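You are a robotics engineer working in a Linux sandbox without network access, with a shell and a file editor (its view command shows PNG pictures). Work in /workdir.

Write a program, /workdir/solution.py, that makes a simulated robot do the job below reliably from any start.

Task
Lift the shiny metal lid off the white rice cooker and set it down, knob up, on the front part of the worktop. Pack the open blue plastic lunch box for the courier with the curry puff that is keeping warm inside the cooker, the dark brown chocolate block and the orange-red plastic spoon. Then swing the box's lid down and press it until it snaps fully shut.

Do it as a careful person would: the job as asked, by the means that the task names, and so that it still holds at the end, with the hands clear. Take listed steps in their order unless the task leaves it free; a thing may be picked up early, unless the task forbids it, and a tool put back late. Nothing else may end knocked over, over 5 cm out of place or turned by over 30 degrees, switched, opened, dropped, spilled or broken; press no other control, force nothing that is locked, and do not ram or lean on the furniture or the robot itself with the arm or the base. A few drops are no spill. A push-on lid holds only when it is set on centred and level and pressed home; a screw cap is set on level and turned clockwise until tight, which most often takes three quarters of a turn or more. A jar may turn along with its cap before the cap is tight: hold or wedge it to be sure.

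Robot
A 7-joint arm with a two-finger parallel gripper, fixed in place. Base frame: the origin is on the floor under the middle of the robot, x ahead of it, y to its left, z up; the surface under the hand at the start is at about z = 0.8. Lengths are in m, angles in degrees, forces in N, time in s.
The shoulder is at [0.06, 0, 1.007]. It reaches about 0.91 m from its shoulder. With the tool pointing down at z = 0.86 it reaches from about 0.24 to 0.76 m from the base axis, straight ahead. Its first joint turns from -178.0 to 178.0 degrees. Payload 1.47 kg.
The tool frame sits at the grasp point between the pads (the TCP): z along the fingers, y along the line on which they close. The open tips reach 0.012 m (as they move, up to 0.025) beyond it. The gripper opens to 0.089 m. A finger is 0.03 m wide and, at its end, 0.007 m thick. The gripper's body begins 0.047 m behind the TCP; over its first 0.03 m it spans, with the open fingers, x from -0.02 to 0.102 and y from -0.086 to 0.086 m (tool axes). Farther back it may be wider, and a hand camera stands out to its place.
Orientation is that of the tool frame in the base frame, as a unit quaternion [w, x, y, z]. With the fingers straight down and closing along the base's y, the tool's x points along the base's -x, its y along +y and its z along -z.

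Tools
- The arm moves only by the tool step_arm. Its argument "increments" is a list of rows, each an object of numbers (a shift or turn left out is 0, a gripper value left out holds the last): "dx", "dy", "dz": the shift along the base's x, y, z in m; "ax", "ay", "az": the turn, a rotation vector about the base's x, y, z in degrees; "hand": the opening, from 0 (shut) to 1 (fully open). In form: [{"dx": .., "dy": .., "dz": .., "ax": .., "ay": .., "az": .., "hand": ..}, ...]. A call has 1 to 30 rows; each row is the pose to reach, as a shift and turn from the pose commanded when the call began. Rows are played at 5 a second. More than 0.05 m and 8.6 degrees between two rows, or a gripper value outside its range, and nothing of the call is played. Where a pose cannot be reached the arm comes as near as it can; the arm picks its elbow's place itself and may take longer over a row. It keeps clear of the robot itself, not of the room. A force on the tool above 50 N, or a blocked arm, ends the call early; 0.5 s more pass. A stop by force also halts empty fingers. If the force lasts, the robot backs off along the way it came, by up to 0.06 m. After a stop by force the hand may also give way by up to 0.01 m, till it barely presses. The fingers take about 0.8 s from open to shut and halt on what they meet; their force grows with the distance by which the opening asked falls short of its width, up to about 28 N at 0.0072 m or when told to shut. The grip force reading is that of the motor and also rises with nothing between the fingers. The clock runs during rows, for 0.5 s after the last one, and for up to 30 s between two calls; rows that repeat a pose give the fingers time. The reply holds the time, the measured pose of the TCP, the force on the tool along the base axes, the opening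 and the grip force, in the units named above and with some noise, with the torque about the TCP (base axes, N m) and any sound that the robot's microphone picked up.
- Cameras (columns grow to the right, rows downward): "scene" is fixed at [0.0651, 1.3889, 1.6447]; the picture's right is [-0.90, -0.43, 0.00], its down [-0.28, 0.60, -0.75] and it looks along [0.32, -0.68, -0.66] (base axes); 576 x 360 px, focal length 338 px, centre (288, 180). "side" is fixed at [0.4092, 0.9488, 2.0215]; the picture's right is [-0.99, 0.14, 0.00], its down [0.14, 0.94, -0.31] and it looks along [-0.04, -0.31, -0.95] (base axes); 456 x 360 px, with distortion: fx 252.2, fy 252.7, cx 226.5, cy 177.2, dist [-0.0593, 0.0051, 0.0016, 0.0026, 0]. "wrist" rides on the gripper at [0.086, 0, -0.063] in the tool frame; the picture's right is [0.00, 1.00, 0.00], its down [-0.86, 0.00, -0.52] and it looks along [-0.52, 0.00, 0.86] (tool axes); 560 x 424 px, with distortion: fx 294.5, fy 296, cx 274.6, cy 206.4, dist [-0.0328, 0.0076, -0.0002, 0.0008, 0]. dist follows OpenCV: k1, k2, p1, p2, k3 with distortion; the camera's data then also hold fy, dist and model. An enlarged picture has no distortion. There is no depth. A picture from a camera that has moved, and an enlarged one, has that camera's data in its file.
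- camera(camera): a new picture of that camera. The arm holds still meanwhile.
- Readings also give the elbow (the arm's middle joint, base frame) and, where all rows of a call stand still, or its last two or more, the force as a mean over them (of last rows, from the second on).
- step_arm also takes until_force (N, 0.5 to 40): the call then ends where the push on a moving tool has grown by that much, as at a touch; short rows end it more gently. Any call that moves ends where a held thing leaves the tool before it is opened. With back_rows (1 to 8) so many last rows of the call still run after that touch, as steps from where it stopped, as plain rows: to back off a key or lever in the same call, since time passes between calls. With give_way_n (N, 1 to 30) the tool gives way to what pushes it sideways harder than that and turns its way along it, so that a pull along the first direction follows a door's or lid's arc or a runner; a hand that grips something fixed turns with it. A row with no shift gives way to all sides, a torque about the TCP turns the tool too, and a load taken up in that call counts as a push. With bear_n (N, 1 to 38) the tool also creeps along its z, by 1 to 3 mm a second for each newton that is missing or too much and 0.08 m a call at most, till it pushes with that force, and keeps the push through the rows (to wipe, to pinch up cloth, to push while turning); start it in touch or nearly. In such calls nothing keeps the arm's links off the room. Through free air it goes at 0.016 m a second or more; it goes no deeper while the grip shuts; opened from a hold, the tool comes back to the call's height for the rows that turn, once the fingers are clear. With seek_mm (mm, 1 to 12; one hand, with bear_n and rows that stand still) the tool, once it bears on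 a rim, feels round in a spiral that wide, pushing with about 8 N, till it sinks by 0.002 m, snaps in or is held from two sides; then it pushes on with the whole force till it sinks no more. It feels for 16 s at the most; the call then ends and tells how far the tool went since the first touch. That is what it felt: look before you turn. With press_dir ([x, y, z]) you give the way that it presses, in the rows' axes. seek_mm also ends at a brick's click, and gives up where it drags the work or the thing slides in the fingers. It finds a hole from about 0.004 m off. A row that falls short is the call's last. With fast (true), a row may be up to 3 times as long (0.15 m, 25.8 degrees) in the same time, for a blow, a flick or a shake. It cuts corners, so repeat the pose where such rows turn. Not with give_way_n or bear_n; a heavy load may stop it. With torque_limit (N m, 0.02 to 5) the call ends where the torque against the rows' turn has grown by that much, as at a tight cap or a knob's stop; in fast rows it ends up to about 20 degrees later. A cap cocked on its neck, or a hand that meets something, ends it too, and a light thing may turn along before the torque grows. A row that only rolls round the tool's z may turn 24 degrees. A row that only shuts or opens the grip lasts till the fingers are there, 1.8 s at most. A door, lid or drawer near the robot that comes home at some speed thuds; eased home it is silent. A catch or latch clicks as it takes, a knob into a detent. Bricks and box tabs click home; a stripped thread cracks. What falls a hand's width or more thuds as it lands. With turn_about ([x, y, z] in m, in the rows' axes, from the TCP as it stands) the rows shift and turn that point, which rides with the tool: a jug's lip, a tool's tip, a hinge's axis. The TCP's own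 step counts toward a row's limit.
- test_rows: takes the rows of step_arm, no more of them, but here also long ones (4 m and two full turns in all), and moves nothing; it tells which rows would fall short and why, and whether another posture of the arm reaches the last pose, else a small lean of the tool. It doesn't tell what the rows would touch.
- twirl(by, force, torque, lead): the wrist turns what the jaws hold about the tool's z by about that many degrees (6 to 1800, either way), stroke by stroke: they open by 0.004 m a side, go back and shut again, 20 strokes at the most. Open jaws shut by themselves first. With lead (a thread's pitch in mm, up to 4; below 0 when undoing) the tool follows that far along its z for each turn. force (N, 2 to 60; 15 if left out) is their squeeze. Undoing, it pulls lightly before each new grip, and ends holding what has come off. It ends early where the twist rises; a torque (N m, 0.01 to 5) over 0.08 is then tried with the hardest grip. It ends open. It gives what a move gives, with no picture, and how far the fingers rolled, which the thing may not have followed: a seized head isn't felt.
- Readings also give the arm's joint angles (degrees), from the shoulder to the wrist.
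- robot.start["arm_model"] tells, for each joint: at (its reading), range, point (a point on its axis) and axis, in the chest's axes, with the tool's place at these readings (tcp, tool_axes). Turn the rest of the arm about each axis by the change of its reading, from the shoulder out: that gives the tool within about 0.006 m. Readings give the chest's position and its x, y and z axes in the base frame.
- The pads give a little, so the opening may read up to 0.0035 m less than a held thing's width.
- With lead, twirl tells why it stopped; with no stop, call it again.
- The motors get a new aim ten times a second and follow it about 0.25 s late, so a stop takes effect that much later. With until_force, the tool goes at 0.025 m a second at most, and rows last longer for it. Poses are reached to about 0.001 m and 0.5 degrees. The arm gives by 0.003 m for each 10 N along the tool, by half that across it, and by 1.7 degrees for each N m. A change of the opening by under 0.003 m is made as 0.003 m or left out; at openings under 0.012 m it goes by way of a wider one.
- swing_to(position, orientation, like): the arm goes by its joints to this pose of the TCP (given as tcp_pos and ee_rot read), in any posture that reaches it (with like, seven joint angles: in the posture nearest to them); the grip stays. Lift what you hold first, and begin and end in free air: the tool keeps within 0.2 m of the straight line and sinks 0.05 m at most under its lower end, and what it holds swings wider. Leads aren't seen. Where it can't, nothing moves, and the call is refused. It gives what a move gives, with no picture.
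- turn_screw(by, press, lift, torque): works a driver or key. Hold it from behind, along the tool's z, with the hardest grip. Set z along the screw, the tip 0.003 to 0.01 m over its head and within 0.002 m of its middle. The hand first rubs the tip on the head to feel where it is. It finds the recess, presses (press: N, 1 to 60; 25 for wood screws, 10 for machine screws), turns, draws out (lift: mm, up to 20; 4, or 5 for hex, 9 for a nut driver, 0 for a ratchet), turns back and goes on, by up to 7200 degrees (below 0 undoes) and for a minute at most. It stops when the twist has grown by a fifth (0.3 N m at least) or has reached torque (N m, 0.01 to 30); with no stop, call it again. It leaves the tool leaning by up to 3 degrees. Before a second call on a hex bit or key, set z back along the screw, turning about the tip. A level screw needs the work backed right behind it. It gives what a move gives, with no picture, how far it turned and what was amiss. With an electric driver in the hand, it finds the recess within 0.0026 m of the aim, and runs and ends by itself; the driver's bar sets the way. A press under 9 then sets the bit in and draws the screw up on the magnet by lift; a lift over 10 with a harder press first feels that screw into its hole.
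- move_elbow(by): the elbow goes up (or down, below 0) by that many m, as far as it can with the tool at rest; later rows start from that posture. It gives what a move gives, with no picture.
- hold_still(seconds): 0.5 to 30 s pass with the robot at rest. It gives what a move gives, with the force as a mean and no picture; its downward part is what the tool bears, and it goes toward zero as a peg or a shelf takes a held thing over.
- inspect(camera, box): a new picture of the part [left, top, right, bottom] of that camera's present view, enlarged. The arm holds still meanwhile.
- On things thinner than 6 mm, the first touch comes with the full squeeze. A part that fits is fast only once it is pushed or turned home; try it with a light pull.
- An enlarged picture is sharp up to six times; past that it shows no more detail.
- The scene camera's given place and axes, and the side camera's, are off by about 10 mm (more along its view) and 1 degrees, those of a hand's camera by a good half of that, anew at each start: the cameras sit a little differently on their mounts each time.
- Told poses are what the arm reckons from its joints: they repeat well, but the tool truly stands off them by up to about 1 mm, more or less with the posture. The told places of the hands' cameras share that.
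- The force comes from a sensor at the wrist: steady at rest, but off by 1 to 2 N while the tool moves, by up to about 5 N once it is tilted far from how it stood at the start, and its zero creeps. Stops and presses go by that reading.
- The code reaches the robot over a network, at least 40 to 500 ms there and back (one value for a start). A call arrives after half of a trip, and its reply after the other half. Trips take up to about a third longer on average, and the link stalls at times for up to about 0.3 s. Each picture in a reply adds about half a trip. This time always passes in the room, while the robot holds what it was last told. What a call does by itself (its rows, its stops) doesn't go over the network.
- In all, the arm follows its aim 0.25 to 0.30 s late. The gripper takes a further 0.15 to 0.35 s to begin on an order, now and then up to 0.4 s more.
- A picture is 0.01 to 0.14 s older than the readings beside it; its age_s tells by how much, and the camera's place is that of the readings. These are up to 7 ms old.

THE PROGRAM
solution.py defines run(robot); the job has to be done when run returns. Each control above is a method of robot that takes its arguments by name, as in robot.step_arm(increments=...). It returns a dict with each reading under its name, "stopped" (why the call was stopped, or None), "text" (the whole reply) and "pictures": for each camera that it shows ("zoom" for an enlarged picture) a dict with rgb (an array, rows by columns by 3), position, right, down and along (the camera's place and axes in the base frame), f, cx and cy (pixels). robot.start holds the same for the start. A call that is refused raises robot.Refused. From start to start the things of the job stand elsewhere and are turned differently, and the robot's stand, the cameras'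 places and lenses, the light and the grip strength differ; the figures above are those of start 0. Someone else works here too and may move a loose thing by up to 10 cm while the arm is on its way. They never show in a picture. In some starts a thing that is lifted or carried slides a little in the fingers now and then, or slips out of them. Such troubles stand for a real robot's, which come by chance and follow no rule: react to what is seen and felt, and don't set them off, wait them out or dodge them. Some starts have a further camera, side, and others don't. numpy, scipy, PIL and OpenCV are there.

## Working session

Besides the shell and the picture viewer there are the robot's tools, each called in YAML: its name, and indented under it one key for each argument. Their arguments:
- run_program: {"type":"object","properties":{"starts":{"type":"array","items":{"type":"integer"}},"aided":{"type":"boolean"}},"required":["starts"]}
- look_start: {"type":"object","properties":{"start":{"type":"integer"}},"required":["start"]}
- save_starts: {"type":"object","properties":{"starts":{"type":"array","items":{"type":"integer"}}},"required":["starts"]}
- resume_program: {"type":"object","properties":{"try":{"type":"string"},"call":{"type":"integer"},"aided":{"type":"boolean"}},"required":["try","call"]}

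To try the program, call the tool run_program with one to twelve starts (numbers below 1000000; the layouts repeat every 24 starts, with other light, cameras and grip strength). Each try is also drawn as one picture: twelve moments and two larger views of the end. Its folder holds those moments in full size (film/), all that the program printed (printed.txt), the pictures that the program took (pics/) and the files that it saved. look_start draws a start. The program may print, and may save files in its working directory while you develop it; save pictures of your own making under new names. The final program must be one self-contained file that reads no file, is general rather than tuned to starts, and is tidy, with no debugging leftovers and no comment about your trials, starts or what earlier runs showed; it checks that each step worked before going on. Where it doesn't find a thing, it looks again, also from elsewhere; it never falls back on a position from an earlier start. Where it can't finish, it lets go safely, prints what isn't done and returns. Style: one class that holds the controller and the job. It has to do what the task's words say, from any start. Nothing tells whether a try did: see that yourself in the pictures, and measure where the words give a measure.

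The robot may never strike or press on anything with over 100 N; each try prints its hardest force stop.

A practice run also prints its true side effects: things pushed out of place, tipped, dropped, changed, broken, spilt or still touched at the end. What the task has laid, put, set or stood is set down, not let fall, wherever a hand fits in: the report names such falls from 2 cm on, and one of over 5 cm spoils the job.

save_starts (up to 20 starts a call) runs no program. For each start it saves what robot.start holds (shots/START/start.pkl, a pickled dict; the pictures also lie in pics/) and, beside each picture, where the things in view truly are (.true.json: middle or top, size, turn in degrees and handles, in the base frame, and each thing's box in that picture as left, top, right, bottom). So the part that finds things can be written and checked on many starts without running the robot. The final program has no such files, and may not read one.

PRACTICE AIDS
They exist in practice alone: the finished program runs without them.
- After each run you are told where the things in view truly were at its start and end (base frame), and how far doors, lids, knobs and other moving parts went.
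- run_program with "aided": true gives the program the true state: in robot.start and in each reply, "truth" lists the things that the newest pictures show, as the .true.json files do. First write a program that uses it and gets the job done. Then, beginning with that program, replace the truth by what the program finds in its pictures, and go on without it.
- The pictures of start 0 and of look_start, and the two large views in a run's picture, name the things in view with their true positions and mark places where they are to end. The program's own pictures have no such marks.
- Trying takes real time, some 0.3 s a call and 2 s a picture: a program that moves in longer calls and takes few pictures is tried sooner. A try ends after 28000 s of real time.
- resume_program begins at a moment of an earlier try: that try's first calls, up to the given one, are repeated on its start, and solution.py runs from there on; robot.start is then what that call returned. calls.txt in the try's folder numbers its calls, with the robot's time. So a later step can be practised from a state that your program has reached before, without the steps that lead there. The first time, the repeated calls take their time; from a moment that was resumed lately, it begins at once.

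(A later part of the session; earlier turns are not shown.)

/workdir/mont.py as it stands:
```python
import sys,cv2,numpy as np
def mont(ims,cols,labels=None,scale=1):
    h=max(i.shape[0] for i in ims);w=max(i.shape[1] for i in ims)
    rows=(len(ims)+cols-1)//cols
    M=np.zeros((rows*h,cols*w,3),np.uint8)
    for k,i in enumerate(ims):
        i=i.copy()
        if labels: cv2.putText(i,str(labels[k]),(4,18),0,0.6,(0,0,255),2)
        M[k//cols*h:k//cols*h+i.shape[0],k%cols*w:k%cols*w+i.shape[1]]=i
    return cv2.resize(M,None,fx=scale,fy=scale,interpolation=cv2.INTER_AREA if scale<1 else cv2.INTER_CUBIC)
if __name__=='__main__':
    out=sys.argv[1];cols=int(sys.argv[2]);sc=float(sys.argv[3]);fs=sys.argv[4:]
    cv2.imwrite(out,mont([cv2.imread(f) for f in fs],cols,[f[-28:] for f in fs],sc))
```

run_program:
  starts: [143,144,145,146,147,148,149,150,151,152,153,154]

```text
start 143: the program ran to its end; ended at 261 s after 117 calls; force stops 0; side effects: none; picture: runs/038_start143/film.png
truly, at the start (base frame, m): rice cooker lid middle [0.74, 0.295, 0.982], turned -135.0 degrees; worktop top [0.45, 0.63, 0.8], turned 180.0 degrees; lunch box top [0.419, 0.146, 0.804], turned -173.0 degrees; chocolate block middle [0.448, 0.548, 0.81], turned -72.0 degrees; soup spoon middle [0.404, 0.671, 0.803], turned 41.0 degrees; lunch box lid middle [0.434, 0.035, 0.91], turned to 105.0 degrees (shut 0.0, open 105.0)
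truly, at the end (base frame, m): rice cooker lid middle [0.4, 0.394, 0.828], turned -45.0 degrees; worktop top [0.45, 0.63, 0.8], turned 180.0 degrees; lunch box top [0.419, 0.145, 0.804], turned -172.0 degrees; chocolate block middle [0.467, 0.171, 0.814], turned -110.0 degrees; soup spoon middle [0.429, 0.115, 0.807], turned 13.0 degrees; lunch box lid middle [0.419, 0.148, 0.867], turned to -0.0 degrees (shut 0.0, open 105.0); mixer whisk middle [0.597, 0.05, 1.078], turned to -0.0 degrees (shut 0.0, open 360.0); lunch box middle [0.419, 0.145, 0.821], turned -172.0 degrees; cook lever middle [0.648, 0.387, 0.871], turned to -0.0 degrees (shut 0.0, open 16.0); rice cooker pot middle [0.74, 0.295, 0.899], turned -135.0 degrees; rice cooker middle [0.737, 0.298, 0.875], turned -135.0 degrees; rice cooker cord middle [0.736, 0.178, 0.812]; water temperature dial middle [0.405, -0.19, 1.165], turned to 0.0 degrees (shut 0.0, open 240.0); mixer head middle [0.779, 0.05, 1.142], turned to 52.0 degrees (shut 0.0, open 52.0); stand mixer middle [0.7, 0.05, 0.924], turned -90.0 degrees; dispenser tap middle [0.452, -0.19, 1.231], turned to 0.0 degrees (shut 0.0, open 60.0)
truly, parts that move: lunch box lid turns from 0 (shut) to 105 (open) degrees: 105 at the start, -0 to 105 on the way, -0 at the end; mixer whisk turns from 0 (shut) to 360 (open) degrees: -0 at the start, -0 to -0 on the way, -0 at the end; water temperature dial turns from 0 (shut) to 240 (open) degrees: 0 at the start, 0 to 0 on the way, 0 at the end; dispenser tap turns from 0 (shut) to 60 (open) degrees: 0 at the start, 0 to 0 on the way, 0 at the end; mixer head turns from 0 (shut) to 52 (open) degrees: 52 at the start, 52 to 52 on the way, 52 at the end; cook lever turns from 0 (shut) to 16 (open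) degrees: -0 at the start, -0 to -0 on the way, -0 at the end
The lunch box is packed and shut.

start 144: the program ran to its end; ended at 319 s after 132 calls; force stops 0; side effects: none; picture: runs/038_start144/film.png
truly, at the start (base frame, m): rice cooker lid middle [0.69, 0.295, 0.982], turned -135.0 degrees; worktop top [0.4, 0.63, 0.8], turned 180.0 degrees; lunch box top [0.315, 0.314, 0.804], turned -126.0 degrees; chocolate block middle [0.273, 0.489, 0.81], turned -83.0 degrees; soup spoon middle [0.311, 0.701, 0.803], turned -48.0 degrees; lunch box lid middle [0.405, 0.248, 0.91], turned to 105.0 degrees (shut 0.0, open 105.0); mixer whisk middle [0.547, 0.05, 1.078], turned to -0.0 degrees (shut 0.0, open 360.0); water temperature dial middle [0.355, -0.19, 1.165], turned to 0.0 degrees (shut 0.0, open 240.0); mixer head middle [0.729, 0.05, 1.142], turned to 52.0 degrees (shut 0.0, open 52.0); dispenser tap middle [0.402, -0.19, 1.231], turned to 0.0 degrees (shut 0.0, open 60.0); stand mixer middle [0.65, 0.05, 0.924], turned -90.0 degrees; mixer speed dial middle [0.755, -0.029, 0.93], turned to 0.0 degrees (shut 0.0, open 120.0); lunch box middle [0.315, 0.314, 0.821], turned -126.0 degrees; rice cooker pot middle [0.69, 0.295, 0.899], turned -135.0 degrees; rice cooker cord middle [0.686, 0.178, 0.812]; rice cooker middle [0.687, 0.298, 0.875], turned -135.0 degrees
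truly, at the end (base frame, m): rice cooker lid middle [0.459, 0.505, 0.828], turned -41.0 degrees; worktop top [0.4, 0.63, 0.8], turned 180.0 degrees; lunch box top [0.321, 0.312, 0.804], turned -126.0 degrees; chocolate block middle [0.273, 0.284, 0.814], turned -32.0 degrees; soup spoon middle [0.335, 0.293, 0.807], turned 40.0 degrees; lunch box lid middle [0.319, 0.313, 0.867], turned to -0.0 degrees (shut 0.0, open 105.0); lunch box middle [0.321, 0.312, 0.821], turned -126.0 degrees; cook lever middle [0.598, 0.387, 0.871], turned to -0.0 degrees (shut 0.0, open 16.0); mixer whisk middle [0.547, 0.05, 1.078], turned to -0.0 degrees (shut 0.0, open 360.0); rice cooker pot middle [0.69, 0.295, 0.899], turned -135.0 degrees
truly, parts that move: lunch box lid turns from 0 (shut) to 105 (open) degrees: 105 at the start, -0 to 105 on the way, -0 at the end; mixer whisk turns from 0 (shut) to 360 (open) degrees: -0 at the start, -0 to -0 on the way, -0 at the end; water temperature dial turns from 0 (shut) to 240 (open) degrees: 0 at the start, 0 to 0 on the way, 0 at the end; mixer head turns from 0 (shut) to 52 (open) degrees: 52 at the start, 52 to 52 on the way, 52 at the end; dispenser tap turns from 0 (shut) to 60 (open) degrees: 0 at the start, 0 to 0 on the way, 0 at the end; mixer speed dial turns from 0 (shut) to 120 (open) degrees: 0 at the start, 0 to 0 on the way, 0 at the end; cook lever turns from 0 (shut) to 16 (open) degrees: -0 at the start, -0 to -0 on the way, -0 at the end; pot cupboard right door turns from 0 (shut) to 92 (open) degrees: 0 at the start, 0 to 0 on the way, 0 at the end
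move_lid: stopped in row 5: the held thing left the tool; the commanded pose is now the measured one
The lunch box is packed and shut.

start 145: the program ran to its end; ended at 321 s after 127 calls; force stops 0; side effects: none; picture: runs/038_start145/film.png
truly, at the start (base frame, m): rice cooker lid middle [0.668, 0.378, 0.982], turned -90.0 degrees; worktop top [0.226, 0.41, 0.8], turned -135.0 degrees; lunch box top [0.491, 0.027, 0.804], turned -172.0 degrees; chocolate block middle [0.264, 0.286, 0.81], turned -31.0 degrees; soup spoon middle [0.182, 0.409, 0.803], turned 118.0 degrees; lunch box lid middle [0.506, -0.084, 0.91], turned to 105.0 degrees (shut 0.0, open 105.0); mixer whisk middle [0.74, 0.104, 1.078], turned to -0.0 degrees (shut 0.0, open 360.0); lunch box middle [0.491, 0.027, 0.821], turned -172.0 degrees
truly, at the end (base frame, m): rice cooker lid middle [0.032, 0.599, 0.828], turned 16.0 degrees; worktop top [0.226, 0.41, 0.8], turned -135.0 degrees; lunch box top [0.492, 0.027, 0.804], turned -172.0 degrees; chocolate block middle [0.539, 0.053, 0.814], turned -53.0 degrees; soup spoon middle [0.496, -0.003, 0.807], turned 10.0 degrees; lunch box lid middle [0.492, 0.03, 0.867], turned to -0.0 degrees (shut 0.0, open 105.0); lunch box middle [0.492, 0.027, 0.821], turned -172.0 degrees; mixer whisk middle [0.74, 0.104, 1.078], turned to -0.0 degrees (shut 0.0, open 360.0); cook lever middle [0.538, 0.378, 0.871], turned to -0.0 degrees (shut 0.0, open 16.0); rice cooker pot middle [0.668, 0.378, 0.899], turned -90.0 degrees; rice cooker middle [0.664, 0.378, 0.875], turned -90.0 degrees; rice cooker cord middle [0.748, 0.294, 0.812]; water temperature dial middle [0.774, -0.201, 1.165], turned to 0.0 degrees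 (shut 0.0, open 240.0); mixer head middle [0.869, 0.233, 1.142], turned to 52.0 degrees (shut 0.0, open 52.0); stand mixer middle [0.813, 0.177, 0.924], turned -45.0 degrees; dispenser tap middle [0.807, -0.168, 1.231], turned to 0.0 degrees (shut 0.0, open 60.0)
truly, parts that move: lunch box lid turns from 0 (shut) to 105 (open) degrees: 105 at the start, -0 to 105 on the way, -0 at the end; mixer whisk turns from 0 (shut) to 360 (open) degrees: -0 at the start, -0 to -0 on the way, -0 at the end; mixer head turns from 0 (shut) to 52 (open) degrees: 52 at the start, 52 to 52 on the way, 52 at the end; cook lever turns from 0 (shut) to 16 (open) degrees: -0 at the start, -0 to -0 on the way, -0 at the end; water temperature dial turns from 0 (shut) to 240 (open) degrees: 0 at the start, 0 to 0 on the way, 0 at the end; pot cupboard left door turns from 0 (shut) to 92 (open) degrees: 0 at the start, 0 to 0 on the way, 0 at the end; dispenser tap turns from 0 (shut) to 60 (open) degrees: 0 at the start, 0 to 0 on the way, 0 at the end
The lunch box is packed and shut.

start 146: the program ran to its end; ended at 313 s after 128 calls; force stops 0; side effects: none; picture: runs/038_start146/film.png
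truly, at the start (base frame, m): rice cooker lid middle [0.69, 0.295, 0.982], turned -135.0 degrees; worktop top [0.4, 0.63, 0.8], turned 180.0 degrees; lunch box top [0.328, 0.328, 0.804], turned -96.0 degrees; chocolate block middle [0.496, 0.509, 0.81], turned 113.0 degrees; soup spoon middle [0.314, 0.553, 0.803], turned 43.0 degrees; lunch box lid middle [0.439, 0.315, 0.91], turned to 105.0 degrees (shut 0.0, open 105.0); mixer whisk middle [0.547, 0.05, 1.078], turned to -0.0 degrees (shut 0.0, open 360.0); mixer head middle [0.729, 0.05, 1.142], turned to 52.0 degrees (shut 0.0, open 52.0)
truly, at the end (base frame, m): rice cooker lid middle [0.35, 0.74, 0.828], turned -71.0 degrees; worktop top [0.4, 0.63, 0.8], turned 180.0 degrees; lunch box top [0.329, 0.329, 0.804], turned -97.0 degrees; chocolate block middle [0.301, 0.282, 0.814], turned 129.0 degrees; soup spoon middle [0.355, 0.325, 0.807], turned 82.0 degrees; lunch box lid middle [0.326, 0.329, 0.867], turned to -0.0 degrees (shut 0.0, open 105.0); lunch box middle [0.329, 0.329, 0.821], turned -97.0 degrees; cook lever middle [0.598, 0.387, 0.871], turned to -0.0 degrees (shut 0.0, open 16.0); mixer whisk middle [0.547, 0.05, 1.078], turned to -0.0 degrees (shut 0.0, open 360.0); rice cooker pot middle [0.69, 0.295, 0.899], turned -135.0 degrees
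truly, parts that move: lunch box lid turns from 0 (shut) to 105 (open) degrees: 105 at the start, -0 to 105 on the way, -0 at the end; mixer whisk turns from 0 (shut) to 360 (open) degrees: -0 at the start, -0 to -0 on the way, -0 at the end; mixer head turns from 0 (shut) to 52 (open) degrees: 52 at the start, 52 to 52 on the way, 52 at the end; water temperature dial turns from 0 (shut) to 240 (open) degrees: 0 at the start, 0 to 0 on the way, 0 at the end; cook lever turns from 0 (shut) to 16 (open) degrees: -0 at the start, -0 to -0 on the way, -0 at the end; pot cupboard right door turns from 0 (shut) to 92 (open) degrees: 0 at the start, 0 to 0 on the way, 0 at the end
The lunch box is packed and shut.

start 147: the program ran to its end; ended at 295 s after 132 calls; force stops 0; side effects: none; picture: runs/038_start147/film.png
truly, at the start (base frame, m): rice cooker lid middle [0.661, -0.315, 0.982], turned 180.0 degrees; worktop top [0.693, 0.127, 0.8], turned 135.0 degrees; lunch box top [0.305, -0.206, 0.804], turned -74.0 degrees; chocolate block middle [0.655, 0.228, 0.81], turned -141.0 degrees; soup spoon middle [0.453, -0.083, 0.803], turned 172.0 degrees; lunch box lid middle [0.412, -0.175, 0.91], turned to 105.0 degrees (shut 0.0, open 105.0); dispenser tap middle [0.114, -0.454, 1.231], turned to 0.0 degrees (shut 0.0, open 60.0); mixer whisk middle [0.387, -0.387, 1.078], turned to -0.0 degrees (shut 0.0, open 360.0); lunch box middle [0.305, -0.206, 0.821], turned -74.0 degrees; mixer head middle [0.516, -0.516, 1.142], turned to 52.0 degrees (shut 0.0, open 52.0); mixer bowl middle [0.308, -0.669, 1.293], turned -165.0 degrees; stand mixer middle [0.46, -0.46, 0.924], turned -135.0 degrees
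truly, at the end (base frame, m): rice cooker lid middle [0.645, 0.02, 0.828], turned -146.0 degrees; worktop top [0.693, 0.127, 0.8], turned 135.0 degrees; lunch box top [0.307, -0.207, 0.804], turned -74.0 degrees; chocolate block middle [0.272, -0.166, 0.814], turned 41.0 degrees; soup spoon middle [0.332, -0.2, 0.807], turned -74.0 degrees; lunch box lid middle [0.305, -0.208, 0.867], turned to -0.0 degrees (shut 0.0, open 105.0); mixer whisk middle [0.387, -0.387, 1.078], turned to -0.0 degrees (shut 0.0, open 360.0); lunch box middle [0.307, -0.207, 0.821], turned -74.0 degrees; dispenser tap middle [0.114, -0.454, 1.231], turned to 0.0 degrees (shut 0.0, open 60.0); mixer head middle [0.516, -0.516, 1.142], turned to 52.0 degrees (shut 0.0, open 52.0); stand mixer middle [0.46, -0.46, 0.924], turned -135.0 degrees; rice cooker cord middle [0.576, -0.394, 0.812]; cook lever middle [0.661, -0.185, 0.871], turned to -0.0 degrees (shut 0.0, open 16.0); rice cooker pot middle [0.661, -0.315, 0.899], turned 180.0 degrees
truly, parts that move: lunch box lid turns from 0 (shut) to 105 (open) degrees: 105 at the start, -0 to 105 on the way, -0 at the end; dispenser tap turns from 0 (shut) to 60 (open) degrees: 0 at the start, 0 to 0 on the way, 0 at the end; mixer whisk turns from 0 (shut) to 360 (open) degrees: -0 at the start, -0 to -0 on the way, -0 at the end; mixer head turns from 0 (shut) to 52 (open) degrees: 52 at the start, 52 to 52 on the way, 52 at the end; water temperature dial turns from 0 (shut) to 240 (open) degrees: 0 at the start, 0 to 0 on the way, 0 at the end; cook lever turns from 0 (shut) to 16 (open) degrees: -0 at the start, -0 to -0 on the way, -0 at the end; pot cupboard left door turns from 0 (shut) to 92 (open) degrees: 0 at the start, 0 to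 0 on the way, 0 at the end; pot cupboard right door turns from 0 (shut) to 92 (open) degrees: 0 at the start, 0 to 0 on the way, 0 at the end
The lunch box is packed and shut.

start 148: the program ran to its end; ended at 310 s after 125 calls; force stops 0; side effects: none; picture: runs/038_start148/film.png
truly, at the start (base frame, m): rice cooker lid middle [0.69, 0.245, 0.982], turned -135.0 degrees; worktop top [0.4, 0.58, 0.8], turned 180.0 degrees; lunch box top [0.369, 0.251, 0.804], turned 158.0 degrees; chocolate block middle [0.56, 0.466, 0.81], turned -108.0 degrees; soup spoon middle [0.282, 0.578, 0.803], turned 61.0 degrees; lunch box lid middle [0.328, 0.147, 0.91], turned to 105.0 degrees (shut 0.0, open 105.0)
truly, at the end (base frame, m): rice cooker lid middle [0.458, 0.454, 0.828], turned -82.0 degrees; worktop top [0.4, 0.58, 0.8], turned 180.0 degrees; lunch box top [0.37, 0.252, 0.804], turned 158.0 degrees; chocolate block middle [0.422, 0.253, 0.814], turned -62.0 degrees; soup spoon middle [0.359, 0.226, 0.807], turned 159.0 degrees; lunch box lid middle [0.371, 0.254, 0.867], turned to -0.0 degrees (shut 0.0, open 105.0); lunch box middle [0.37, 0.252, 0.821], turned 158.0 degrees; cook lever middle [0.598, 0.337, 0.871], turned to -0.0 degrees (shut 0.0, open 16.0); mixer whisk middle [0.547, 0.0, 1.078], turned to -0.0 degrees (shut 0.0, open 360.0); rice cooker pot middle [0.69, 0.245, 0.899], turned -135.0 degrees; rice cooker middle [0.687, 0.248, 0.875], turned -135.0 degrees; canister lid middle [0.735, 0.44, 1.045], turned 180.0 degrees; green canister middle [0.735, 0.44, 0.92], turned 180.0 degrees; rice cooker cord middle [0.686, 0.128, 0.812]; mango middle [0.629, 0.584, 0.837], turned 165.0 degrees; mango middle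 [0.621, 0.626, 0.888], turned -160.0 degrees
truly, parts that move: lunch box lid turns from 0 (shut) to 105 (open) degrees: 105 at the start, -0 to 105 on the way, -0 at the end; mixer whisk turns from 0 (shut) to 360 (open) degrees: -0 at the start, -0 to -0 on the way, -0 at the end; dispenser tap turns from 0 (shut) to 60 (open) degrees: 0 at the start, 0 to 0 on the way, 0 at the end; mixer head turns from 0 (shut) to 52 (open) degrees: 52 at the start, 52 to 52 on the way, 52 at the end; cook lever turns from 0 (shut) to 16 (open) degrees: -0 at the start, -0 to -0 on the way, -0 at the end; pot cupboard right door turns from 0 (shut) to 92 (open) degrees: 0 at the start, 0 to 0 on the way, 0 at the end; pot cupboard left door turns from 0 (shut) to 92 (open) degrees: 0 at the start, 0 to 0 on the way, 0 at the end; cutlery unit top drawer slides from 0 (shut) to 380 (open) mm: 0 at the start, 0 to 0 on the way, 0 at the end
The lunch box is packed and shut.

start 149: the program ran to its end; ended at 270 s after 126 calls; force stops 0; side effects: none; picture: runs/038_start149/film.png
truly, at the start (base frame, m): rice cooker lid middle [0.74, 0.245, 0.982], turned -135.0 degrees; worktop top [0.45, 0.58, 0.8], turned 180.0 degrees; lunch box top [0.367, 0.22, 0.804], turned -134.0 degrees; chocolate block middle [0.359, 0.402, 0.81], turned 62.0 degrees; soup spoon middle [0.361, 0.548, 0.803], turned -179.0 degrees; lunch box lid middle [0.447, 0.142, 0.91], turned to 105.0 degrees (shut 0.0, open 105.0); lunch box middle [0.367, 0.22, 0.821], turned -134.0 degrees
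truly, at the end (base frame, m): rice cooker lid middle [0.405, 0.716, 0.828], turned -71.0 degrees; worktop top [0.45, 0.58, 0.8], turned 180.0 degrees; lunch box top [0.369, 0.221, 0.804], turned -134.0 degrees; chocolate block middle [0.389, 0.273, 0.814], turned -83.0 degrees; soup spoon middle [0.385, 0.197, 0.807], turned -136.0 degrees; lunch box lid middle [0.367, 0.223, 0.867], turned to -0.0 degrees (shut 0.0, open 105.0); lunch box middle [0.369, 0.221, 0.821], turned -134.0 degrees; mixer whisk middle [0.597, 0.0, 1.078], turned to -0.0 degrees (shut 0.0, open 360.0); cook lever middle [0.648, 0.337, 0.871], turned to -0.0 degrees (shut 0.0, open 16.0); rice cooker pot middle [0.74, 0.245, 0.899], turned -135.0 degrees; rice cooker middle [0.737, 0.248, 0.875], turned -135.0 degrees
truly, parts that move: lunch box lid turns from 0 (shut) to 105 (open) degrees: 105 at the start, -0 to 105 on the way, -0 at the end; mixer whisk turns from 0 (shut) to 360 (open) degrees: -0 at the start, -0 to -0 on the way, -0 at the end; water temperature dial turns from 0 (shut) to 240 (open) degrees: 0 at the start, 0 to 0 on the way, 0 at the end; dispenser tap turns from 0 (shut) to 60 (open) degrees: 0 at the start, 0 to 0 on the way, 0 at the end; mixer head turns from 0 (shut) to 52 (open) degrees: 52 at the start, 52 to 52 on the way, 52 at the end; cook lever turns from 0 (shut) to 16 (open) degrees: -0 at the start, -0 to -0 on the way, -0 at the end; pot cupboard left door turns from 0 (shut) to 92 (open) degrees: 0 at the start, 0 to 0 on the way, 0 at the end; cutlery unit top drawer slides from 0 (shut) to 380 (open) mm: 0 at the start, 0 to 0 on the way, 0 at the end
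The lunch box is packed and shut.

start 150: the program ran to its end; ended at 308 s after 134 calls; force stops 0; side effects: none; picture: runs/038_start150/film.png
truly, at the start (base frame, m): rice cooker lid middle [0.69, -0.155, 0.982], turned -135.0 degrees; worktop top [0.4, 0.18, 0.8], turned 180.0 degrees; lunch box top [0.368, -0.279, 0.804], turned -71.0 degrees; chocolate block middle [0.368, 0.083, 0.81], turned -78.0 degrees; soup spoon middle [0.342, 0.207, 0.803], turned 159.0 degrees; lunch box lid middle [0.474, -0.243, 0.91], turned to 105.0 degrees (shut 0.0, open 105.0); mixer whisk middle [0.547, -0.4, 1.078], turned to -0.0 degrees (shut 0.0, open 360.0); lunch box middle [0.368, -0.279, 0.821], turned -71.0 degrees; cook lever middle [0.598, -0.063, 0.871], turned to -0.0 degrees (shut 0.0, open 16.0); mixer head middle [0.729, -0.4, 1.142], turned to 52.0 degrees (shut 0.0, open 52.0); rice cooker pot middle [0.69, -0.155, 0.899], turned -135.0 degrees; rice cooker middle [0.687, -0.152, 0.875], turned -135.0 degrees; garlic powder jar middle [0.83, -0.197, 1.097], turned -117.0 degrees; canister lid middle [0.735, 0.04, 1.045], turned 180.0 degrees; coriander seed jar middle [0.83, -0.145, 1.122], turned -113.0 degrees; almond drop bottle middle [0.835, -0.253, 1.16], turned -125.0 degrees
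truly, at the end (base frame, m): rice cooker lid middle [0.376, 0.41, 0.828], turned -49.0 degrees; worktop top [0.4, 0.18, 0.8], turned 180.0 degrees; lunch box top [0.368, -0.279, 0.804], turned -71.0 degrees; chocolate block middle [0.332, -0.24, 0.814], turned -126.0 degrees; soup spoon middle [0.394, -0.269, 0.807], turned -70.0 degrees; lunch box lid middle [0.366, -0.28, 0.867], turned to -0.0 degrees (shut 0.0, open 105.0); lunch box middle [0.368, -0.279, 0.821], turned -71.0 degrees; mixer whisk middle [0.547, -0.4, 1.078], turned to -0.0 degrees (shut 0.0, open 360.0); cook lever middle [0.598, -0.063, 0.871], turned to -0.0 degrees (shut 0.0, open 16.0); rice cooker pot middle [0.69, -0.155, 0.899], turned -135.0 degrees; mixer head middle [0.729, -0.4, 1.142], turned to 52.0 degrees (shut 0.0, open 52.0); rice cooker cord middle [0.686, -0.272, 0.812]; rice cooker middle [0.687, -0.152, 0.875], turned -135.0 degrees; stand mixer middle [0.65, -0.4, 0.924], turned -90.0 degrees
truly, parts that move: lunch box lid turns from 0 (shut) to 105 (open) degrees: 105 at the start, -0 to 105 on the way, -0 at the end; mixer whisk turns from 0 (shut) to 360 (open) degrees: -0 at the start, -0 to -0 on the way, -0 at the end; cook lever turns from 0 (shut) to 16 (open) degrees: -0 at the start, -0 to -0 on the way, -0 at the end; mixer head turns from 0 (shut) to 52 (open) degrees: 52 at the start, 52 to 52 on the way, 52 at the end; pot cupboard left door turns from 0 (shut) to 92 (open) degrees: 0 at the start, 0 to 0 on the way, 0 at the end; pot cupboard right door turns from 0 (shut) to 92 (open) degrees: 0 at the start, 0 to 0 on the way, 0 at the end
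The lunch box is packed and shut.

start 151: the program ran to its end; ended at 306 s after 127 calls; force stops 0; side effects: none; picture: runs/038_start151/film.png
truly, at the start (base frame, m): rice cooker lid middle [0.74, 0.245, 0.982], turned -135.0 degrees; worktop top [0.45, 0.58, 0.8], turned 180.0 degrees; lunch box top [0.388, 0.178, 0.804], turned -84.0 degrees; chocolate block middle [0.467, 0.386, 0.81], turned -13.0 degrees; soup spoon middle [0.369, 0.615, 0.803], turned -76.0 degrees; lunch box lid middle [0.499, 0.189, 0.91], turned to 105.0 degrees (shut 0.0, open 105.0); mixer whisk middle [0.597, 0.0, 1.078], turned to -0.0 degrees (shut 0.0, open 360.0); dispenser tap middle [0.452, -0.24, 1.231], turned to 0.0 degrees (shut 0.0, open 60.0); mixer head middle [0.779, 0.0, 1.142], turned to 52.0 degrees (shut 0.0, open 52.0); lunch box middle [0.388, 0.178, 0.821], turned -84.0 degrees; mixer bowl middle [0.741, -0.255, 1.293], turned -120.0 degrees; stand mixer middle [0.7, 0.0, 0.924], turned -90.0 degrees; mixer speed dial middle [0.805, -0.079, 0.93], turned to 0.0 degrees (shut 0.0, open 120.0)
truly, at the end (base frame, m): rice cooker lid middle [0.33, 0.435, 0.828], turned -52.0 degrees; worktop top [0.45, 0.58, 0.8], turned 180.0 degrees; lunch box top [0.391, 0.179, 0.804], turned -84.0 degrees; chocolate block middle [0.364, 0.225, 0.814], turned -178.0 degrees; soup spoon middle [0.418, 0.181, 0.807], turned -84.0 degrees; lunch box lid middle [0.388, 0.179, 0.867], turned to -0.0 degrees (shut 0.0, open 105.0); lunch box middle [0.391, 0.179, 0.821], turned -84.0 degrees; mixer whisk middle [0.597, 0.0, 1.078], turned to -0.0 degrees (shut 0.0, open 360.0); cook lever middle [0.648, 0.337, 0.871], turned to -0.0 degrees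 (shut 0.0, open 16.0); rice cooker pot middle [0.74, 0.245, 0.899], turned -135.0 degrees; rice cooker middle [0.737, 0.248, 0.875], turned -135.0 degrees
truly, parts that move: lunch box lid turns from 0 (shut) to 105 (open) degrees: 105 at the start, -0 to 105 on the way, -0 at the end; mixer whisk turns from 0 (shut) to 360 (open) degrees: -0 at the start, -0 to -0 on the way, -0 at the end; dispenser tap turns from 0 (shut) to 60 (open) degrees: 0 at the start, 0 to 0 on the way, 0 at the end; mixer head turns from 0 (shut) to 52 (open) degrees: 52 at the start, 52 to 52 on the way, 52 at the end; mixer speed dial turns from 0 (shut) to 120 (open) degrees: 0 at the start, 0 to 0 on the way, 0 at the end; water temperature dial turns from 0 (shut) to 240 (open) degrees: 0 at the start, 0 to 0 on the way, 0 at the end; cook lever turns from 0 (shut) to 16 (open) degrees: -0 at the start, -0 to -0 on the way, -0 at the end; pot cupboard right door turns from 0 (shut) to 92 (open) degrees: 0 at the start, 0 to 0 on the way, 0 at the end
The lunch box is packed and shut.

start 152: the program ran to its end; ended at 318 s after 125 calls; force stops 0; side effects: none; picture: runs/038_start152/film.png
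truly, at the start (base frame, m): rice cooker lid middle [0.69, 0.195, 0.982], turned -135.0 degrees; worktop top [0.4, 0.53, 0.8], turned 180.0 degrees; lunch box top [0.368, 0.102, 0.804], turned 7.0 degrees; chocolate block middle [0.432, 0.362, 0.81], turned -73.0 degrees; soup spoon middle [0.447, 0.541, 0.803], turned 84.0 degrees; lunch box lid middle [0.355, 0.213, 0.91], turned to 105.0 degrees (shut 0.0, open 105.0); mixer whisk middle [0.547, -0.05, 1.078], turned to -0.0 degrees (shut 0.0, open 360.0); mixer head middle [0.729, -0.05, 1.142], turned to 52.0 degrees (shut 0.0, open 52.0); water temperature dial middle [0.355, -0.29, 1.165], turned to 0.0 degrees (shut 0.0, open 240.0); dispenser tap middle [0.402, -0.29, 1.231], turned to 0.0 degrees (shut 0.0, open 60.0); lunch box middle [0.368, 0.102, 0.821], turned 7.0 degrees; rice cooker pot middle [0.69, 0.195, 0.899], turned -135.0 degrees; cook lever middle [0.598, 0.287, 0.871], turned to -0.0 degrees (shut 0.0, open 16.0); almond drop bottle middle [0.835, 0.097, 1.16], turned -125.0 degrees; stand mixer middle [0.65, -0.05, 0.924], turned -90.0 degrees; baking soda jar middle [0.835, 0.097, 1.085], turned -125.0 degrees
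truly, at the end (base frame, m): rice cooker lid middle [0.351, 0.74, 0.828], turned -84.0 degrees; worktop top [0.4, 0.53, 0.8], turned 180.0 degrees; lunch box top [0.37, 0.103, 0.804], turned 7.0 degrees; chocolate block middle [0.322, 0.076, 0.814], turned 110.0 degrees; soup spoon middle [0.367, 0.13, 0.807], turned 5.0 degrees; lunch box lid middle [0.37, 0.1, 0.867], turned to -0.0 degrees (shut 0.0, open 105.0); mixer whisk middle [0.547, -0.05, 1.078], turned to -0.0 degrees (shut 0.0, open 360.0); lunch box middle [0.37, 0.103, 0.821], turned 7.0 degrees; water temperature dial middle [0.355, -0.29, 1.165], turned to 0.0 degrees (shut 0.0, open 240.0); cook lever middle [0.598, 0.287, 0.871], turned to -0.0 degrees (shut 0.0, open 16.0); mixer head middle [0.729, -0.05, 1.142], turned to 52.0 degrees (shut 0.0, open 52.0); rice cooker pot middle [0.69, 0.195, 0.899], turned -135.0 degrees; dispenser tap middle [0.402, -0.29, 1.231], turned to 0.0 degrees (shut 0.0, open 60.0); rice cooker cord middle [0.686, 0.078, 0.812]; rice cooker middle [0.687, 0.198, 0.875], turned -135.0 degrees; stand mixer middle [0.65, -0.05, 0.924], turned -90.0 degrees
truly, parts that move: lunch box lid turns from 0 (shut) to 105 (open) degrees: 105 at the start, -0 to 105 on the way, -0 at the end; mixer whisk turns from 0 (shut) to 360 (open) degrees: -0 at the start, -0 to -0 on the way, -0 at the end; mixer head turns from 0 (shut) to 52 (open) degrees: 52 at the start, 52 to 52 on the way, 52 at the end; water temperature dial turns from 0 (shut) to 240 (open) degrees: 0 at the start, 0 to 0 on the way, 0 at the end; dispenser tap turns from 0 (shut) to 60 (open) degrees: 0 at the start, 0 to 0 on the way, 0 at the end; cook lever turns from 0 (shut) to 16 (open) degrees: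 -0 at the start, -0 to -0 on the way, -0 at the end; pot cupboard left door turns from 0 (shut) to 92 (open) degrees: 0 at the start, 0 to 0 on the way, 0 at the end; cutlery unit top drawer slides from 0 (shut) to 380 (open) mm: 0 at the start, 0 to 0 on the way, 0 at the end
The lunch box is packed and shut.

start 153: the program ran to its end; ended at 327 s after 124 calls; force stops 0; side effects: none; picture: runs/038_start153/film.png
truly, at the start (base frame, m): rice cooker lid middle [0.69, 0.245, 0.982], turned -135.0 degrees; worktop top [0.4, 0.58, 0.8], turned 180.0 degrees; lunch box top [0.306, 0.241, 0.804], turned 87.0 degrees; chocolate block middle [0.538, 0.481, 0.81], turned 0.0 degrees; soup spoon middle [0.397, 0.575, 0.803], turned -43.0 degrees; lunch box lid middle [0.194, 0.246, 0.91], turned to 105.0 degrees (shut 0.0, open 105.0); lunch box middle [0.306, 0.241, 0.821], turned 87.0 degrees; cook lever middle [0.598, 0.337, 0.871], turned to -0.0 degrees (shut 0.0, open 16.0); canister lid middle [0.735, 0.44, 1.045], turned 180.0 degrees; mango middle [0.621, 0.626, 0.888], turned -160.0 degrees; mango middle [0.629, 0.584, 0.837], turned 165.0 degrees; green canister middle [0.735, 0.44, 0.92], turned 180.0 degrees
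truly, at the end (base frame, m): rice cooker lid middle [0.352, 0.824, 0.828], turned -42.0 degrees; worktop top [0.4, 0.58, 0.8], turned 180.0 degrees; lunch box top [0.307, 0.241, 0.804], turned 88.0 degrees; chocolate block middle [0.325, 0.19, 0.814], turned -80.0 degrees; soup spoon middle [0.28, 0.243, 0.807], turned 89.0 degrees; lunch box lid middle [0.31, 0.241, 0.867], turned to -0.0 degrees (shut 0.0, open 105.0); lunch box middle [0.307, 0.241, 0.821], turned 88.0 degrees; mixer whisk middle [0.547, 0.0, 1.078], turned to -0.0 degrees (shut 0.0, open 360.0); cook lever middle [0.598, 0.337, 0.871], turned to -0.0 degrees (shut 0.0, open 16.0); rice cooker pot middle [0.69, 0.245, 0.899], turned -135.0 degrees; rice cooker middle [0.687, 0.248, 0.875], turned -135.0 degrees; rice cooker cord middle [0.686, 0.128, 0.812]; canister lid middle [0.735, 0.44, 1.045], turned 180.0 degrees
truly, parts that move: lunch box lid turns from 0 (shut) to 105 (open) degrees: 105 at the start, -0 to 105 on the way, -0 at the end; cook lever turns from 0 (shut) to 16 (open) degrees: -0 at the start, -0 to -0 on the way, -0 at the end; mixer whisk turns from 0 (shut) to 360 (open) degrees: -0 at the start, -0 to -0 on the way, -0 at the end; mixer head turns from 0 (shut) to 52 (open) degrees: 52 at the start, 52 to 52 on the way, 52 at the end; pot cupboard left door turns from 0 (shut) to 92 (open) degrees: 0 at the start, 0 to 0 on the way, 0 at the end; pot cupboard right door turns from 0 (shut) to 92 (open) degrees: 0 at the start, 0 to 0 on the way, 0 at the end; cutlery unit top drawer slides from 0 (shut) to 380 (open) mm: 0 at the start, 0 to 0 on the way, 0 at the end
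The lunch box is packed and shut.

start 154: the program ran to its end; ended at 340 s after 144 calls; force stops 0; side effects: none; picture: runs/038_start154/film.png
truly, at the start (base frame, m): rice cooker lid middle [0.74, 0.245, 0.982], turned -135.0 degrees; worktop top [0.45, 0.58, 0.8], turned 180.0 degrees; lunch box top [0.402, 0.173, 0.804], turned -122.0 degrees; chocolate block middle [0.402, 0.392, 0.81], turned 76.0 degrees; soup spoon middle [0.351, 0.621, 0.803], turned 54.0 degrees; lunch box lid middle [0.497, 0.114, 0.91], turned to 105.0 degrees (shut 0.0, open 105.0)
truly, at the end (base frame, m): rice cooker lid middle [0.53, 0.455, 0.828], turned -138.0 degrees; worktop top [0.45, 0.58, 0.8], turned 180.0 degrees; lunch box top [0.404, 0.173, 0.804], turned -122.0 degrees; chocolate block middle [0.412, 0.227, 0.814], turned -53.0 degrees; soup spoon middle [0.424, 0.161, 0.807], turned -115.0 degrees; lunch box lid middle [0.401, 0.175, 0.867], turned to -0.0 degrees (shut 0.0, open 105.0); lunch box middle [0.404, 0.173, 0.821], turned -122.0 degrees; mixer whisk middle [0.597, 0.0, 1.078], turned to -0.0 degrees (shut 0.0, open 360.0); cook lever middle [0.648, 0.337, 0.871], turned to -0.0 degrees (shut 0.0, open 16.0); rice cooker pot middle [0.74, 0.245, 0.899], turned -135.0 degrees; rice cooker middle [0.737, 0.248, 0.875], turned -135.0 degrees; rice cooker cord middle [0.736, 0.128, 0.812]
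truly, parts that move: lunch box lid turns from 0 (shut) to 105 (open) degrees: 105 at the start, -0 to 105 on the way, -0 at the end; mixer whisk turns from 0 (shut) to 360 (open) degrees: -0 at the start, -0 to -0 on the way, -0 at the end; water temperature dial turns from 0 (shut) to 240 (open) degrees: 0 at the start, 0 to 0 on the way, 0 at the end; dispenser tap turns from 0 (shut) to 60 (open) degrees: 0 at the start, 0 to 0 on the way, 0 at the end; mixer head turns from 0 (shut) to 52 (open) degrees: 52 at the start, 52 to 52 on the way, 52 at the end; cook lever turns from 0 (shut) to 16 (open) degrees: -0 at the start, -0 to -0 on the way, -0 at the end; cutlery unit top drawer slides from 0 (shut) to 380 (open) mm: 0 at the start, 0 to 0 on the way, 0 at the end; pot cupboard right door turns from 0 (shut) to 92 (open) degrees: 0 at the start, 0 to 0 on the way, 0 at the end
move_lid: lost the lid
The lunch box is packed and shut.
```

```bash
cd /workdir && cat > inbox.py <<'E'
import sys,glob,cv2
from mont import mont
ims=[];labs=[]
for d in sorted(glob.glob(f'runs/{sys.argv[1]}_*')):
    P=sorted(glob.glob(d+'/pics/*wrist.png')); ims.append(cv2.imread(P[-3])[20:300,110:450]); labs.append(d[9:])
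cv2.imwrite('v/inbox_'+sys.argv[1]+'.png',mont(ims,6,labs,0.65))
E
python3 inbox.py 038
```

```text
(no output)
```

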